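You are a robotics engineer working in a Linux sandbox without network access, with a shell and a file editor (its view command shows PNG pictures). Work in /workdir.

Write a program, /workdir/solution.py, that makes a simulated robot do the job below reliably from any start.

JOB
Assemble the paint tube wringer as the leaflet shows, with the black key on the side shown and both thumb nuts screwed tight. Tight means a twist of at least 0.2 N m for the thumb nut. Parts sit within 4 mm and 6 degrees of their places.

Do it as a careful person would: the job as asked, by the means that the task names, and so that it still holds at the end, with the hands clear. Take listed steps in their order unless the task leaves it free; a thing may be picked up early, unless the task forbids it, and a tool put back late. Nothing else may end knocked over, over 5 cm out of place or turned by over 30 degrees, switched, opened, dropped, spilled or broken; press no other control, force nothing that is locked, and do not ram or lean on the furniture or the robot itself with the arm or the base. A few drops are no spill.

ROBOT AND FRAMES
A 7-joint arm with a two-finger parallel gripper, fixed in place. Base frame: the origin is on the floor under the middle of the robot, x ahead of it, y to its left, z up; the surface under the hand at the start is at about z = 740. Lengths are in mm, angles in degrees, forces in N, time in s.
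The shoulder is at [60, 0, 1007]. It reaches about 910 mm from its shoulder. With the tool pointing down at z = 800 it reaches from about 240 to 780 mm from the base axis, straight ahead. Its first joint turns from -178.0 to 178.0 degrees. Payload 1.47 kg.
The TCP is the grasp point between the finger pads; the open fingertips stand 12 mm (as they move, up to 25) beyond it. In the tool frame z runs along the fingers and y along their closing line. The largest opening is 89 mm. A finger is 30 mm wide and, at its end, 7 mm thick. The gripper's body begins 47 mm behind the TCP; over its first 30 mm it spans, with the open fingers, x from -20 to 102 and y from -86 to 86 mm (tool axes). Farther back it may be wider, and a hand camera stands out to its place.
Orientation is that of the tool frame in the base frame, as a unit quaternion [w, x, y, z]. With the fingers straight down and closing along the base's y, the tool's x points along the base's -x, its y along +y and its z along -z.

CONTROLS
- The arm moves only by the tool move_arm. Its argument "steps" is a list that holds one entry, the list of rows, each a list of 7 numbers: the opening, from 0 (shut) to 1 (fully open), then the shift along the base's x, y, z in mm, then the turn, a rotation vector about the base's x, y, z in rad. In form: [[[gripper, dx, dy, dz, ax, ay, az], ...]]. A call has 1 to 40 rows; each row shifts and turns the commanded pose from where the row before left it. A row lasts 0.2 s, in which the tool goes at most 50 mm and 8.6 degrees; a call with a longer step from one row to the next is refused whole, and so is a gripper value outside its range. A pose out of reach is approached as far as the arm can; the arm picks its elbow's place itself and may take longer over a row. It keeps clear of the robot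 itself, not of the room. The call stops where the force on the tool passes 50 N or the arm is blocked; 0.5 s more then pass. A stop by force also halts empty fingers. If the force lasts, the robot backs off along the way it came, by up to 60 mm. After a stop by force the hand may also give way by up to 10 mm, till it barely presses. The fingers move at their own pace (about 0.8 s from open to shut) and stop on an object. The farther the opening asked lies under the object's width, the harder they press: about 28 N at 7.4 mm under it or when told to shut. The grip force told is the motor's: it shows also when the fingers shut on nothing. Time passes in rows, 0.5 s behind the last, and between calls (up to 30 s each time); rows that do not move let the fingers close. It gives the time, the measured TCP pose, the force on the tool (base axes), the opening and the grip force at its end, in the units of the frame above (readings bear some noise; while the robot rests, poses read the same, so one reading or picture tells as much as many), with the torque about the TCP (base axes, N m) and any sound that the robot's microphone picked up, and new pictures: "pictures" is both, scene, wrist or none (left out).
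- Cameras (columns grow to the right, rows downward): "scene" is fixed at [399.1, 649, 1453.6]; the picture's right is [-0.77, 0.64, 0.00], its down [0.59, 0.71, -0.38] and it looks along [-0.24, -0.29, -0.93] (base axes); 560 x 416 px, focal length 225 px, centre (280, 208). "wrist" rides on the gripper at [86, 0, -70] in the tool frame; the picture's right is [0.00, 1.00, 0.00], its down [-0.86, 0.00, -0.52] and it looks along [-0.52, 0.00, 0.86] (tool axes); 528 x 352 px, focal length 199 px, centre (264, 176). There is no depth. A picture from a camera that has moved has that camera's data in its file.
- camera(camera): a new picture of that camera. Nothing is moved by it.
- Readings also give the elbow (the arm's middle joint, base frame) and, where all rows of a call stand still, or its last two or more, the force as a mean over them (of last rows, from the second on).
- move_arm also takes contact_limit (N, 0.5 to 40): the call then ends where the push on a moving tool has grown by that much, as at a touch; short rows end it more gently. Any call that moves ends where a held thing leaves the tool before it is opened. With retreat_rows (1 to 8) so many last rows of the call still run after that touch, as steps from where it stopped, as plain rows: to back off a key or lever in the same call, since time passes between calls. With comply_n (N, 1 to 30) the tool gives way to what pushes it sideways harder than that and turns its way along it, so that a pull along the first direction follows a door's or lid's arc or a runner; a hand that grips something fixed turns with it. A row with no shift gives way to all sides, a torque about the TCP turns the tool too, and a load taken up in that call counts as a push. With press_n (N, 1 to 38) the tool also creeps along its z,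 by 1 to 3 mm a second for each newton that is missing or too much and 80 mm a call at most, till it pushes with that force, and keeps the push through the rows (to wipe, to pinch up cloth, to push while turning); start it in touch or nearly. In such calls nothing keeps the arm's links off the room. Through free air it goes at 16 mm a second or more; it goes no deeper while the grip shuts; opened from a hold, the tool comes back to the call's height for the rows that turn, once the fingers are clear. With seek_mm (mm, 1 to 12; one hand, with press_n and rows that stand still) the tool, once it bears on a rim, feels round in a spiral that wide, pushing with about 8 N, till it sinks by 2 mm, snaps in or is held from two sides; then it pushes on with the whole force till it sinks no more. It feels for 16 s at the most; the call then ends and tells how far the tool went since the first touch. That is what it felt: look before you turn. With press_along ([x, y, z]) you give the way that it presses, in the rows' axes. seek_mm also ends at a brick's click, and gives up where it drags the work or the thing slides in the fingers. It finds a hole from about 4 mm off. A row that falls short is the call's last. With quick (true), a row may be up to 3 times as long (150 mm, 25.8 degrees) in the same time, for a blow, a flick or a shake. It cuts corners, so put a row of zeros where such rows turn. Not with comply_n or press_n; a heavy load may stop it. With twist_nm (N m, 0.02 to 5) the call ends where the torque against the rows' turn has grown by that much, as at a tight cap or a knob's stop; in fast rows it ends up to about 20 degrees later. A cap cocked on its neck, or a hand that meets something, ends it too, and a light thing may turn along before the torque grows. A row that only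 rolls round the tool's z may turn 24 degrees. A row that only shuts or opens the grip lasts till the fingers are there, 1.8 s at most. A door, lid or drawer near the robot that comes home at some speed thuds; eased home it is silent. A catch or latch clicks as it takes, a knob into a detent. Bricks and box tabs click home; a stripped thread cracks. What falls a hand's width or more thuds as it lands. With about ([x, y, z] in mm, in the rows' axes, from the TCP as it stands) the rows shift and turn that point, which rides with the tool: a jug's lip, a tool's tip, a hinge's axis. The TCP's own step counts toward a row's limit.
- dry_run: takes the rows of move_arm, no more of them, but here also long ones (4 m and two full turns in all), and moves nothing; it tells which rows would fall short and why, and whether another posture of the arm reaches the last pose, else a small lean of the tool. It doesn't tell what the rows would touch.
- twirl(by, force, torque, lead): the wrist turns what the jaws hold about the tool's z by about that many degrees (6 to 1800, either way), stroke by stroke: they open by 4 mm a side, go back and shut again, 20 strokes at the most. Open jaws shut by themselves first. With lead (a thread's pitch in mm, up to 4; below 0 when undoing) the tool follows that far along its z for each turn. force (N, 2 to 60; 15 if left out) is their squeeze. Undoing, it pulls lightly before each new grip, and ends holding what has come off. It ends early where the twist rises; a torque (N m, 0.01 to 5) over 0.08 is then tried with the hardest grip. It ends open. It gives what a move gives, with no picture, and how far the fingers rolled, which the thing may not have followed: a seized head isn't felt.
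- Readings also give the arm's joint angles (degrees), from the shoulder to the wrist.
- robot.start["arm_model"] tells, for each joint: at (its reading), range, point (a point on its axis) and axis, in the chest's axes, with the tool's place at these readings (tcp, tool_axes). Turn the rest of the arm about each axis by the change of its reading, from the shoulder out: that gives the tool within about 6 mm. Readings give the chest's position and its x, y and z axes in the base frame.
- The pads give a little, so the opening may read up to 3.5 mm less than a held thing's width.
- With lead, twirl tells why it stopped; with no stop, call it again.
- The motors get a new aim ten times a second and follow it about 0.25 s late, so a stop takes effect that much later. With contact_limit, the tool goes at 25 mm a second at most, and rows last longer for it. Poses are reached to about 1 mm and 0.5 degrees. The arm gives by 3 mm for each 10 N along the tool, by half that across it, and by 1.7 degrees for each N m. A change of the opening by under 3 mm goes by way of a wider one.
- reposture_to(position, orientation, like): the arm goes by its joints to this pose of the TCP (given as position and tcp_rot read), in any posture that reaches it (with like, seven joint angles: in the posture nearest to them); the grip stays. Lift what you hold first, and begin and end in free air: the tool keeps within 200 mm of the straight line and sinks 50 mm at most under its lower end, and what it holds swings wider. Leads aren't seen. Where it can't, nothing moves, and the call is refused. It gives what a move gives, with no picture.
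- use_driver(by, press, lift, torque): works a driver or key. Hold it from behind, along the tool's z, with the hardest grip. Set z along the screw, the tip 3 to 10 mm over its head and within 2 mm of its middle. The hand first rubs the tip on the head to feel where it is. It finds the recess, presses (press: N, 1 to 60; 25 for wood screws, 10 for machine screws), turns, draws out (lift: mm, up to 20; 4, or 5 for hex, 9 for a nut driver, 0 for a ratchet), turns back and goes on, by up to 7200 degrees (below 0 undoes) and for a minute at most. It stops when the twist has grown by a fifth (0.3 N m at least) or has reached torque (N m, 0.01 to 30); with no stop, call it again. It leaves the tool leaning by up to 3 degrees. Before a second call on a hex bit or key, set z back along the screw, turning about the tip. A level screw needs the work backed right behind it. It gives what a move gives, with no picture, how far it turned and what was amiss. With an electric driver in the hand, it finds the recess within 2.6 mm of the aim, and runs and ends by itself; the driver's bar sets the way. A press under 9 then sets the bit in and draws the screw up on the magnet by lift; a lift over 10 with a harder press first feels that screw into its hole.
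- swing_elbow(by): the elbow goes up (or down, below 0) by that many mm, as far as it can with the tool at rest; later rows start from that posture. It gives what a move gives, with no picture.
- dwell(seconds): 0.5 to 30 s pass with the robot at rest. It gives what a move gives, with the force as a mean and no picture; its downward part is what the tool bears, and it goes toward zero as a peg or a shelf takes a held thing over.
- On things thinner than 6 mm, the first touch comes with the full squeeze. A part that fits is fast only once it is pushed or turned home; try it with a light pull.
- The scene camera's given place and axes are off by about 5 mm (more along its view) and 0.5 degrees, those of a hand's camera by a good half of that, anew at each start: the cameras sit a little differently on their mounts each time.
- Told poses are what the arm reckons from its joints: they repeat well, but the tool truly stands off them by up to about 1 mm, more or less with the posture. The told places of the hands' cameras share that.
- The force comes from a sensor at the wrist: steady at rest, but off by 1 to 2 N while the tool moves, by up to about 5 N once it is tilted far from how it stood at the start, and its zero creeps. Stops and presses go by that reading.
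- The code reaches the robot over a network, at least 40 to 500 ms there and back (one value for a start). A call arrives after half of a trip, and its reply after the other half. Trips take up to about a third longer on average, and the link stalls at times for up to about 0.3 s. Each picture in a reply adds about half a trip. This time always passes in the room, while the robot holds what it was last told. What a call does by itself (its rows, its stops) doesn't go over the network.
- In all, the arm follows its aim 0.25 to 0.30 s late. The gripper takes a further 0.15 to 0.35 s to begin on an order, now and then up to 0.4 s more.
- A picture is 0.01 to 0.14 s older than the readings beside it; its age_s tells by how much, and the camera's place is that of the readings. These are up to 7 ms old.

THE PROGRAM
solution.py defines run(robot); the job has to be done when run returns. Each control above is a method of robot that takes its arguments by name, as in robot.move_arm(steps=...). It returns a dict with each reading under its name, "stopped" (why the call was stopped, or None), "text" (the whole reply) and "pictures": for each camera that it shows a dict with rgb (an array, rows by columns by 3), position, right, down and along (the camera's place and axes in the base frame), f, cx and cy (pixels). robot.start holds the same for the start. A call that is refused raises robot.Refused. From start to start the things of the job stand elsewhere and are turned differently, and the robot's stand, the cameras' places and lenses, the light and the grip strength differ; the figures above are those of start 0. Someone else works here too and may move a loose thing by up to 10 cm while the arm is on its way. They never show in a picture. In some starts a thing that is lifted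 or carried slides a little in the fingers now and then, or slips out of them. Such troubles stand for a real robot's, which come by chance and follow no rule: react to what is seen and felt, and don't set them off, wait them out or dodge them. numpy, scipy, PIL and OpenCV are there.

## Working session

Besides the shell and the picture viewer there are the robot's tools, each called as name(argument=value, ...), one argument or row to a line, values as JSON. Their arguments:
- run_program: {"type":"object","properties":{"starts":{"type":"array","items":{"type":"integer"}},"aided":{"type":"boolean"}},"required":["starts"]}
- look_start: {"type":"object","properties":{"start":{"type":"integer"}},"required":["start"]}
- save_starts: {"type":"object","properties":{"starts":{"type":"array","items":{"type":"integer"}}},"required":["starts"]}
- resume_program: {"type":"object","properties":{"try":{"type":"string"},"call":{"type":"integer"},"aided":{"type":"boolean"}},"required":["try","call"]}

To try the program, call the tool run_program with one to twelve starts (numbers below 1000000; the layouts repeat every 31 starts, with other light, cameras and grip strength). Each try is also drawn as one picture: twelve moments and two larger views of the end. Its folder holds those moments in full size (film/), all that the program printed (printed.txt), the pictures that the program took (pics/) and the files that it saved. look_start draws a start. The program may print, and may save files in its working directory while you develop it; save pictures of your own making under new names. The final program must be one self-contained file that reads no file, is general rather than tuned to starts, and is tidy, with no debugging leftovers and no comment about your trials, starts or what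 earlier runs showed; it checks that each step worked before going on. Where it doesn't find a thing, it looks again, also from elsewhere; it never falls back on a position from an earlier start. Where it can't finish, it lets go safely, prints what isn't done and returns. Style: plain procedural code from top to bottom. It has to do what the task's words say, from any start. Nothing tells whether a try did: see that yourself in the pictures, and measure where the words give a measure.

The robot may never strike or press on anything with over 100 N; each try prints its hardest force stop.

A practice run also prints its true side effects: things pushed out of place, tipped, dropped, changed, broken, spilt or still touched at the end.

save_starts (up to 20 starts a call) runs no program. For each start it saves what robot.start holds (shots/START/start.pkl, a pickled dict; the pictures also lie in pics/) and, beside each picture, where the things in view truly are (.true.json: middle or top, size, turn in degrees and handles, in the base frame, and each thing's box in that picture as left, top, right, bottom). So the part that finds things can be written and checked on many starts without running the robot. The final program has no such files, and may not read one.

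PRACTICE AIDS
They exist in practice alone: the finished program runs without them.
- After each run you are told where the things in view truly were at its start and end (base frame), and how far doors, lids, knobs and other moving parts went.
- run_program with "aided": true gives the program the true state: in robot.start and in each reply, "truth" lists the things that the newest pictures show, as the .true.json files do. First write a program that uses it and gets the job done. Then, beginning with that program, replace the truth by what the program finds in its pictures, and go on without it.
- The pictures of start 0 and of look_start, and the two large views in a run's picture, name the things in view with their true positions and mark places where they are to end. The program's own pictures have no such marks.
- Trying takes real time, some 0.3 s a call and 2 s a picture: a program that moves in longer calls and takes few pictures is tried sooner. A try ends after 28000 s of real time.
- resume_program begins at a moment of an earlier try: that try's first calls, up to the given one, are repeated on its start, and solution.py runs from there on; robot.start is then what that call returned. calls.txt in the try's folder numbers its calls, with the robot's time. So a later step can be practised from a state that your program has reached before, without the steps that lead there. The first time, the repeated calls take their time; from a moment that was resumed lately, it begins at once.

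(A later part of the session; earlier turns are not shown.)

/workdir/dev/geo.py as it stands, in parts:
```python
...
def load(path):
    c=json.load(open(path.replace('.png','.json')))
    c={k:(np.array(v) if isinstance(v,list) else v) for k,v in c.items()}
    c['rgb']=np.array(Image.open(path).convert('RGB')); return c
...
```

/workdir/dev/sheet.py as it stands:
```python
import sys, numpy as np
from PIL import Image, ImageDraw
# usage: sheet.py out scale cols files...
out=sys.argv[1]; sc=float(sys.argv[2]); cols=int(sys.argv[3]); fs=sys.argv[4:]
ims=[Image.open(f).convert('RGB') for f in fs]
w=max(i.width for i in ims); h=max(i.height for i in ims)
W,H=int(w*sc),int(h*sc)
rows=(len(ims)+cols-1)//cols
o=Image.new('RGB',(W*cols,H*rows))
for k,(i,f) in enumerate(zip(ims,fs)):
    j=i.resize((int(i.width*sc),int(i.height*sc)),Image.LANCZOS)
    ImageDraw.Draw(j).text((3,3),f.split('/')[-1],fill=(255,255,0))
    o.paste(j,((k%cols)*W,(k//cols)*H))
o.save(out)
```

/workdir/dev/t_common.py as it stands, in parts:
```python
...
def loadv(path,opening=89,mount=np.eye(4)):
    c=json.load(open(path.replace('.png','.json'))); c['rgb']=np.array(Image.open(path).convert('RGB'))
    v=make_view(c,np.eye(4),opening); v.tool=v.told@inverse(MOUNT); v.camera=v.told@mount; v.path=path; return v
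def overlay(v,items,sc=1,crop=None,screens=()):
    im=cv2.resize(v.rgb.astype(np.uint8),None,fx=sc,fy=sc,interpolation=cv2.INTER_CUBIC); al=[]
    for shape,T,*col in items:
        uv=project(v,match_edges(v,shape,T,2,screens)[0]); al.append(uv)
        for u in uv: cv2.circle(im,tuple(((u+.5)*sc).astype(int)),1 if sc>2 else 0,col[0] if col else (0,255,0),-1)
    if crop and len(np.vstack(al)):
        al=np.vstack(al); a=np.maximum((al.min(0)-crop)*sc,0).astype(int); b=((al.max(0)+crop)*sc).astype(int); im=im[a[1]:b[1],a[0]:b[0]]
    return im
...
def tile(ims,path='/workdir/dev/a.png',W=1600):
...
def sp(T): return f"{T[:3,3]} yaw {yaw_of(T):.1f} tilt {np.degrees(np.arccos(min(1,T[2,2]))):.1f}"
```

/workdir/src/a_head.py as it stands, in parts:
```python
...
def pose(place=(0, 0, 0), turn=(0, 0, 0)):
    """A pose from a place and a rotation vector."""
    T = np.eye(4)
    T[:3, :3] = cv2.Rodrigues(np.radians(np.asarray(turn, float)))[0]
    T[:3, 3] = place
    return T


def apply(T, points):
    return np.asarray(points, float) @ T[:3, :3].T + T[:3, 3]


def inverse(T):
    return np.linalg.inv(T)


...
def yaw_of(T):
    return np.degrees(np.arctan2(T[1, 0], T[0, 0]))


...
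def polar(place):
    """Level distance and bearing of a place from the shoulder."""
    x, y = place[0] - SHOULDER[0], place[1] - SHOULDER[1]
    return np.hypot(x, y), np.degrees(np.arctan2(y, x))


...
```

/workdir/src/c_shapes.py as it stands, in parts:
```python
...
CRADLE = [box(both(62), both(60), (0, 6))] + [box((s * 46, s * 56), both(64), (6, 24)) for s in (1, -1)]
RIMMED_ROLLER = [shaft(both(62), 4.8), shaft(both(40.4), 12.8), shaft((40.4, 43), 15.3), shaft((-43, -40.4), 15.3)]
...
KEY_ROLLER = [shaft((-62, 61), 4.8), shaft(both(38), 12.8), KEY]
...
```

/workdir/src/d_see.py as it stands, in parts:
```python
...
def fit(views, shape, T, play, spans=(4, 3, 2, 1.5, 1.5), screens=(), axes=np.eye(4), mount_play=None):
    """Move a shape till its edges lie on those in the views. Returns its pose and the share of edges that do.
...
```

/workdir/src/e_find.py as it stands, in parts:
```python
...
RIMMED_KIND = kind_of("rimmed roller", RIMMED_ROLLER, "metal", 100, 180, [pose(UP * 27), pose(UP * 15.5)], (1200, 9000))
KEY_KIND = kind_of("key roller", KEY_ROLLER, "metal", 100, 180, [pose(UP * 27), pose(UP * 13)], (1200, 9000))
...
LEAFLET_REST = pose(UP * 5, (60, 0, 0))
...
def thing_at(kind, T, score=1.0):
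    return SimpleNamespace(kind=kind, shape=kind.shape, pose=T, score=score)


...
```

View /workdir/dev/b.png

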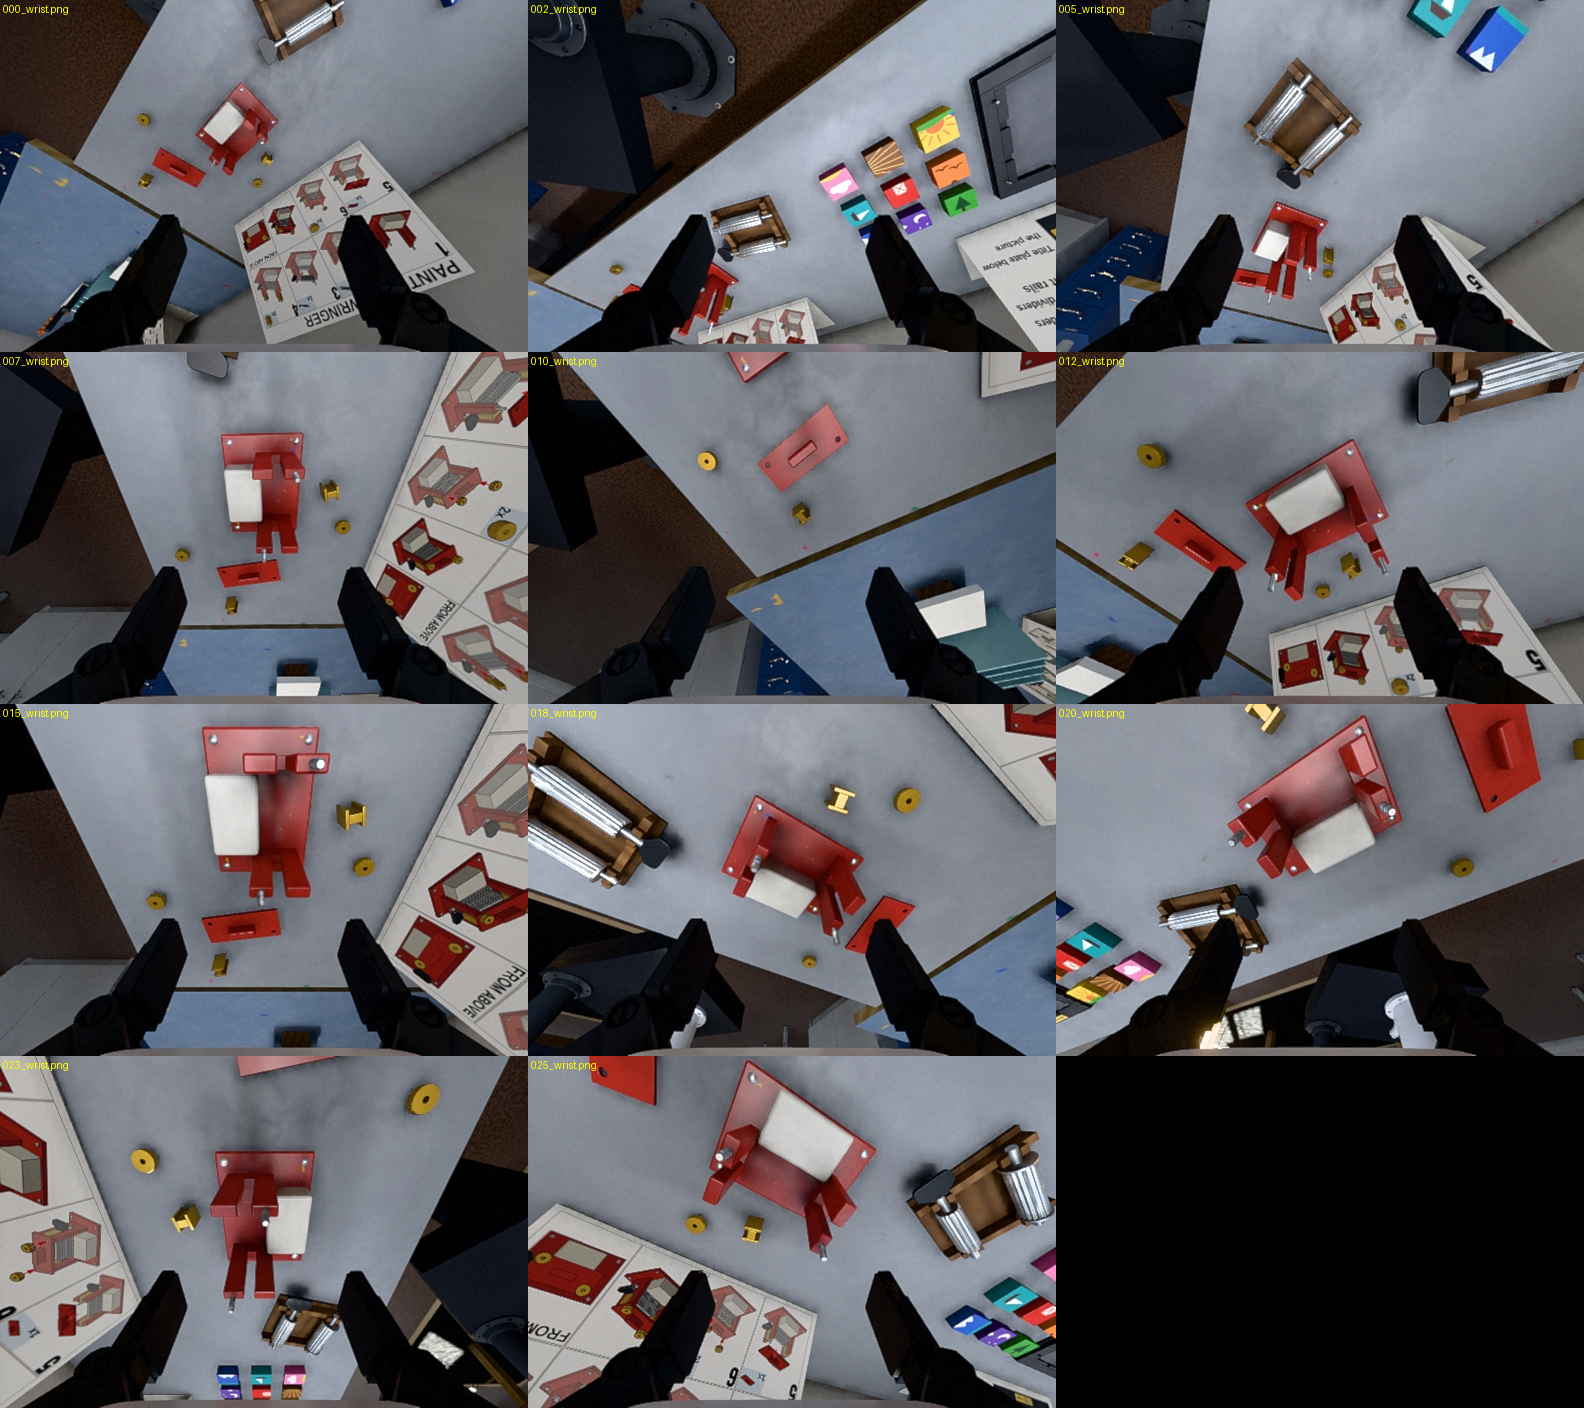

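```bash
cd /workdir && cat > dev/t3.py <<'E'
exec(open('/workdir/dev/t_common.py').read())
for d in sorted(glob.glob('runs/009_start*')):
    s=int(d.split('start')[1]); F,M,L=pickle.load(open(d+'/out.pkl','rb'))
    th=json.load(open(f'shots/{s%31}/pics/000_scene.true.json'))['things']
    lf=[t for t in th if t['name']=='leaflet'][0]
    foot=L@inverse(LEAFLET_REST)
    print(s,'frame',F[:2,3],round(yaw_of(F),1),'leaflet truth in est foot',apply(inverse(foot),lf['centre']),round(lf['yaw']-yaw_of(foot),1))
    for t in th:
        p=apply(inverse(F),t['centre']); print('    ',t['name'],p,round((t['yaw']-yaw_of(F)+180)%360-180),t['tilt'],np.round(polar(t['centre'])))
E
python3 dev/t3.py
```

```text
0 frame [441.57 335.45] -45.0 leaflet truth in est foot [  6.24  93.74 133.  ] 1.0
     rimmed roller [-249.   -127.97   27.  ] -16 0 [436.  75.]
     key roller [-215.05  -58.68   27.  ] -16 0 [484.  67.]
     bearing block [ 0.63 82.02 16.  ] 104 0 [590.  42.]
     bearing block [266.49 -94.78  16.  ] -169 0 [509.   9.]
     bridge plate [185.17 -51.64  12.  ] -81 0 [505.  19.]
     thumb nut [ 70.64 118.07   7.  ] 133 0 [634.  36.]
     thumb nut [ 128.59 -176.09    7.  ] -26 0 [368.  19.]
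     roller cradle [-238.39  -91.91   14.  ] -16 0 [463.  71.]
     leaflet [ 31.76 287.07 133.  ] -3 0 [797.  40.]Traceback (most recent call last):
  File "/workdir/dev/t3.py", line 5, in <module>
    lf=[t for t in th if t['name']=='leaflet'][0]
       ~~~~~~~~~~~~~~~~~~~~~~~~~~~~~~~~~~~~~~~^^^
IndexError: list index out of range
```

```bash
cd /workdir && ls shots/1/pics; cat >> dev/t_common.py <<'E'
def truth(s):
    out=[]
    for f in sorted(glob.glob(f'/workdir/shots/{s%31}/pics/*.true.json')):
        for t in json.load(open(f))['things']:
            if not any(t['name']==u['name'] and t['centre']==u['centre'] for u in out): out.append(t)
    return out
def survey(d):
    F,M,L=pickle.load(open(d+'/out.pkl','rb'))[:3]
    return F,M,L,[loadv(p,89,M) for p in sorted(glob.glob(d+'/pics/*_wrist.png'))[1:]]
E
cat > dev/t3.py <<'E'
exec(open('/workdir/dev/t_common.py').read())
LT={0:(667,516,-48),1:(532,783,-42),6:(911,201,-91),8:(579,759,-44),14:(591,765,-46),15:(479,762,-43),19:(857,329,-90),22:(542,737,-50),25:(385,766,-55),28:(972,235,-94),29:(840,238,-88),30:(630,594,-56)}
for d in sorted(glob.glob('runs/009_start*')):
    s=int(d.split('start')[1]); F,M,L=pickle.load(open(d+'/out.pkl','rb'))
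    th=truth(s)
    foot=L@inverse(LEAFLET_REST); lf=LT[s]
    print(s,'frame',F[:2,3],round(yaw_of(F),1),'leaflet truth in est foot',apply(inverse(foot),[lf[0],lf[1],0])[:2],round(lf[2]-yaw_of(foot),1), 'foot in frame',apply(inverse(F),foot[:3,3])[:2])
    print('    ',[(t['name'][:7],*np.round(apply(inverse(F),t['centre'])[:2]).astype(int).tolist(),round((t['yaw']-yaw_of(F)+180)%360-180)) for t in th])
E
python3 dev/t3.py
```

```text
000_scene.json
000_scene.png
000_scene.true.json
000_wrist.json
000_wrist.png
000_wrist.true.json
0 frame [441.57 335.45] -45.0 leaflet truth in est foot [ 6.24 93.74] 1.0 foot in frame [ 19. 194.]
     [('rimmed ', -249, -128, -16), ('key rol', -215, -59, -16), ('bearing', 1, 82, 104), ('bearing', 266, -95, -169), ('bridge ', 185, -52, -81), ('thumb n', 71, 118, 133), ('thumb n', 129, -176, -26), ('roller ', -238, -92, -16), ('leaflet', 32, 287, -3)]
1 frame [333.89 581.86] -45.1 leaflet truth in est foot [ 3.51 92.31] 3.1 foot in frame [ -6. 190.]
     [('rimmed ', -180, 50, 3), ('key rol', -171, 127, 3), ('bearing', 43, -138, -100), ('bearing', -11, 78, -137), ('bridge ', 224, 78, -128), ('thumb n', 105, -130, 70), ('thumb n', 100, -44, -72)]
14 frame [404.55 512.52] -44.8 leaflet truth in est foot [ 7.11 94.84] 0.8 foot in frame [-56. 216.]
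     [('rimmed ', -260, 19, -16), ('key rol', -226, 88, -16), ('bearing', 93, -175, 49), ('bearing', 261, -70, 172), ('bridge ', 164, 93, 134), ('thumb n', -132, -7, -61), ('thumb n', 289, -126, 160)]
15 frame [369.79 476.49] -45.2 leaflet truth in est foot [ 3.87 93.7 ] 0.2 foot in frame [-126.  185.]
     [('rimmed ', -219, 27, -14), ('key rol', -189, 98, -14), ('bearing', 89, -164, 75), ('bearing', 14, 143, 87), ('bridge ', 106, 88, -70), ('thumb n', 233, -61, 113), ('thumb n', 7, -132, 76), ('roller ', -211, 64, -14), ('cloud c', -440, -93, 0), ('lake ca', -441, -11, 90), ('field c', -523, -94, -90), ('mountai', -441, 71, -90), ('barn ca', -523, -11, 0)]
19 frame [548.25 325.2 ] -90.0 leaflet truth in est foot [-1.51 81.04] 6.0 foot in frame [-11. 228.]
     [('rimmed ', -243, -79, 2), ('key rol', -233, -2, 2), ('bearing', 123, 15, -19), ('bearing', -141, 142, 130), ('bridge ', 175, 95, -175), ('thumb n', 175, -134, 160), ('thumb n', -27, 87, -94)]
22 frame [334.98 512.37] -45.0 leaflet truth in est foot [ 6.65 93.22] -1.0 foot in frame [-25.33 212.7 ]
     [('rimmed ', -206, 0, -20), ('key rol', -168, 68, -20), ('bearing', -44, -129, -35), ('bearing', 164, 77, 133), ('bridge ', 19, 107, 122), ('thumb n', 114, -76, 72), ('thumb n', 228, 5, -140)]
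25 frame [262.73 510.97] -44.9 leaflet truth in est foot [ 5.19 97.62] -0.1 foot in frame [-115.56  171.69]
     [('rimmed ', -235, -93, 24), ('key rol', -254, -19, 24), ('bearing', 129, -98, 140), ('bearing', 248, -86, -174), ('bridge ', 229, -13, -171), ('thumb n', 46, 95, -132), ('thumb n', -23, -152, 131), ('blank c', 600, 70, 0)]
28 frame [648.17 174.25] -90.0 leaflet truth in est foot [-3.26 79.21] 6.0 foot in frame [-71.42 245.23]
     [('rimmed ', -172, 7, -21), ('key rol', -132, 73, -21), ('bearing', 157, -57, -36), ('bearing', 168, 63, -121), ('bridge ', -57, -169, -18), ('thumb n', 251, 72, 148), ('thumb n', 71, 102, -122)]
29 frame [547.46 125.09] -90.0 leaflet truth in est foot [ 2.79 99.59] -0.0 foot in frame [-112.  193.]
     [('rimmed ', -263, 6, -17), ('key rol', -228, 75, -17), ('bearing', -49, -122, -107), ('bearing', -1, 84, 50), ('bridge ', 191, 201, 44), ('thumb n', 30, -197, 153), ('thumb n', 96, -120, -18)]
30 frame [369.72 475.7 ] -45.1 leaflet truth in est foot [ 2.15 87.53] 3.1 foot in frame [ 76.88 183.38]
     [('rimmed ', -192, -24, 2), ('key rol', -182, 53, 2), ('bearing', -55, -176, 15), ('bearing', 180, -78, -152), ('bridge ', 175, 36, -16), ('thumb n', 111, -98, 99), ('thumb n', 238, -68, -123), ('roller ', -194, 14, 2)]
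6 frame [648.44 124.95] -90.1 leaflet truth in est foot [ 4.27 96.68] 1.1 foot in frame [-84. 166.]
     [('rimmed ', -254, -45, -36), ('key rol', -198, 9, -36), ('bearing', 60, -160, 173), ('bearing', 156, -112, 115), ('bridge ', 255, -12, 168), ('thumb n', -46, 49, 42), ('thumb n', 66, 85, -43), ('roller ', -231, -14, -36)]
8 frame [405.03 511.71] -45.0 leaflet truth in est foot [ 1.63 82.23] 5.0 foot in frame [-59. 216.]
     [('rimmed ', -189, -95, 18), ('key rol', -200, -19, 18), ('bearing', 257, -34, 22), ('bearing', 152, -171, 136), ('bridge ', 155, 68, -85), ('thumb n', -21, 152, 79), ('thumb n', 32, -199, -51), ('roller ', -201, -59, 18)]
```

```bash
cd /workdir && python3 dev/sheet.py dev/b.png 0.5 6 runs/005_start0/pics/*_wrist.png
```

```text
(no output)
```

View /workdir/dev/b.png

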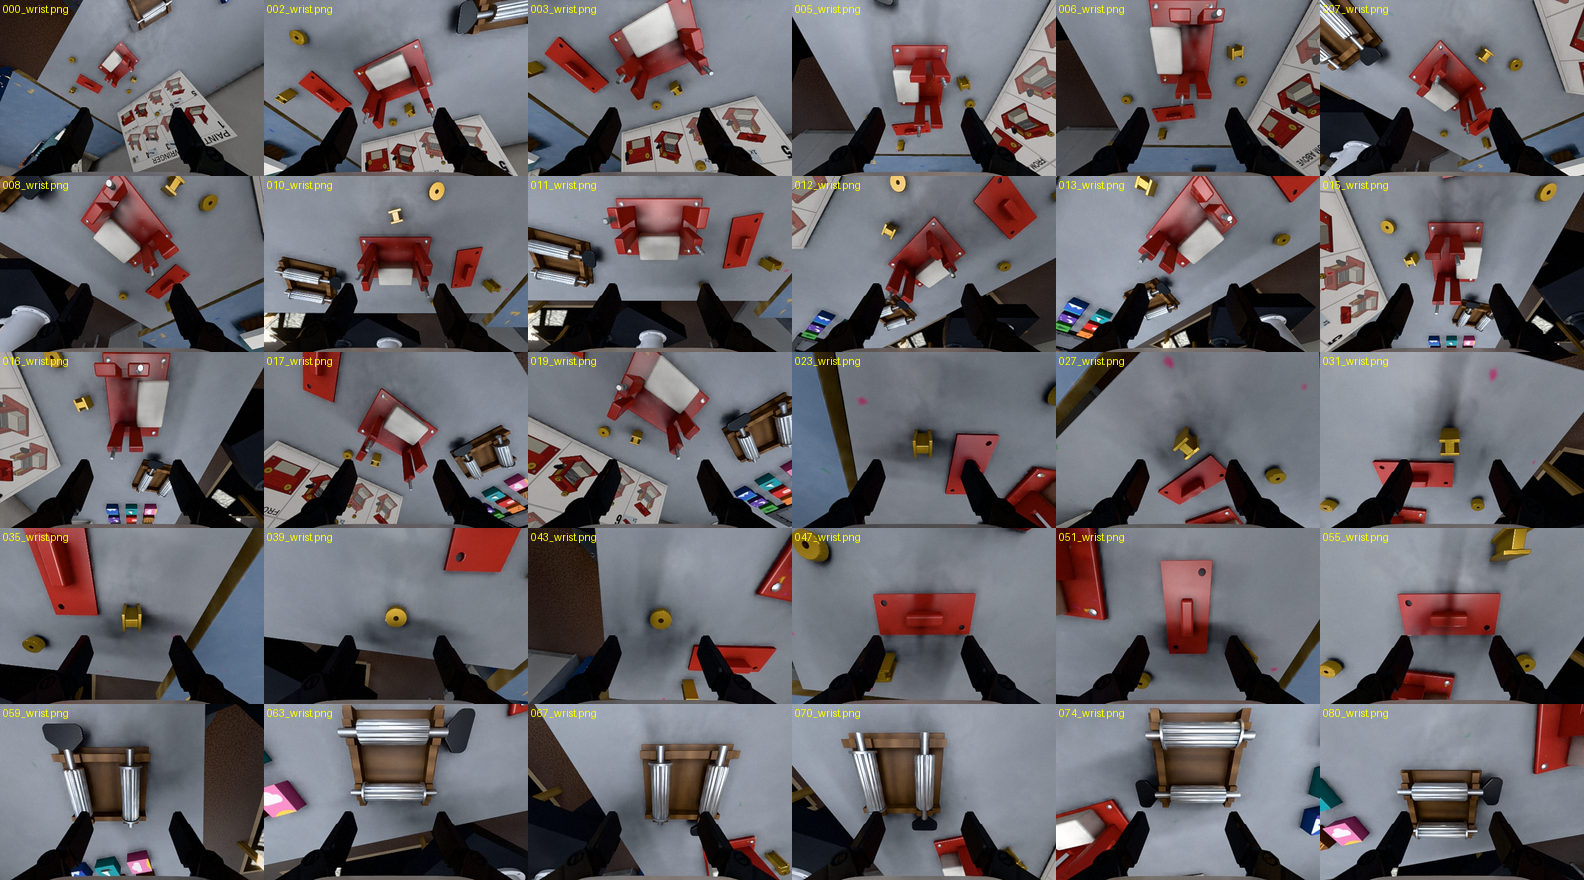

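```bash
cd /workdir && cat > dev/t4.py <<'E'
exec(open('/workdir/dev/t_common.py').read())
F,M,L=pickle.load(open('runs/009_start0/out.pkl','rb'))
vs=[loadv(f'runs/005_start0/pics/0{n}_wrist.png',89,M) for n in (59,63,67,70,74,80)]
T=pose((208,439,740),(0,0,-61))
R1=pose((175,421,767),(0,0,-61)); R2=pose((248,446,767),(0,0,-61))@pose((-13,0,0))
R1,s=fit(vs,RIMMED_ROLLER,R1,(5,5,2,0,1,5)); print(sp(R1),s,apply(inverse(T),R1[:3,3]))
R2,s=fit(vs,KEY_ROLLER,R2,(5,5,2,3,1,5)); print(sp(R2),s,apply(inverse(T),R2[:3,3]))
sc=[thing_at(RIMMED_KIND,R1),thing_at(KEY_KIND,R2)]
tile([overlay(v,[(CRADLE,T)],3.5,12,sc) for v in vs],W=1900)
E
python3 dev/t4.py
```

```text
[175.76 421.94 767.14] yaw -61.1 tilt 0.7 0.7934147636749868 [ -0.71 -36.47  27.14]
[242.28 458.88 767.51] yaw -61.0 tilt 0.2 0.6307129798903108 [-0.77 39.62 27.51]
```

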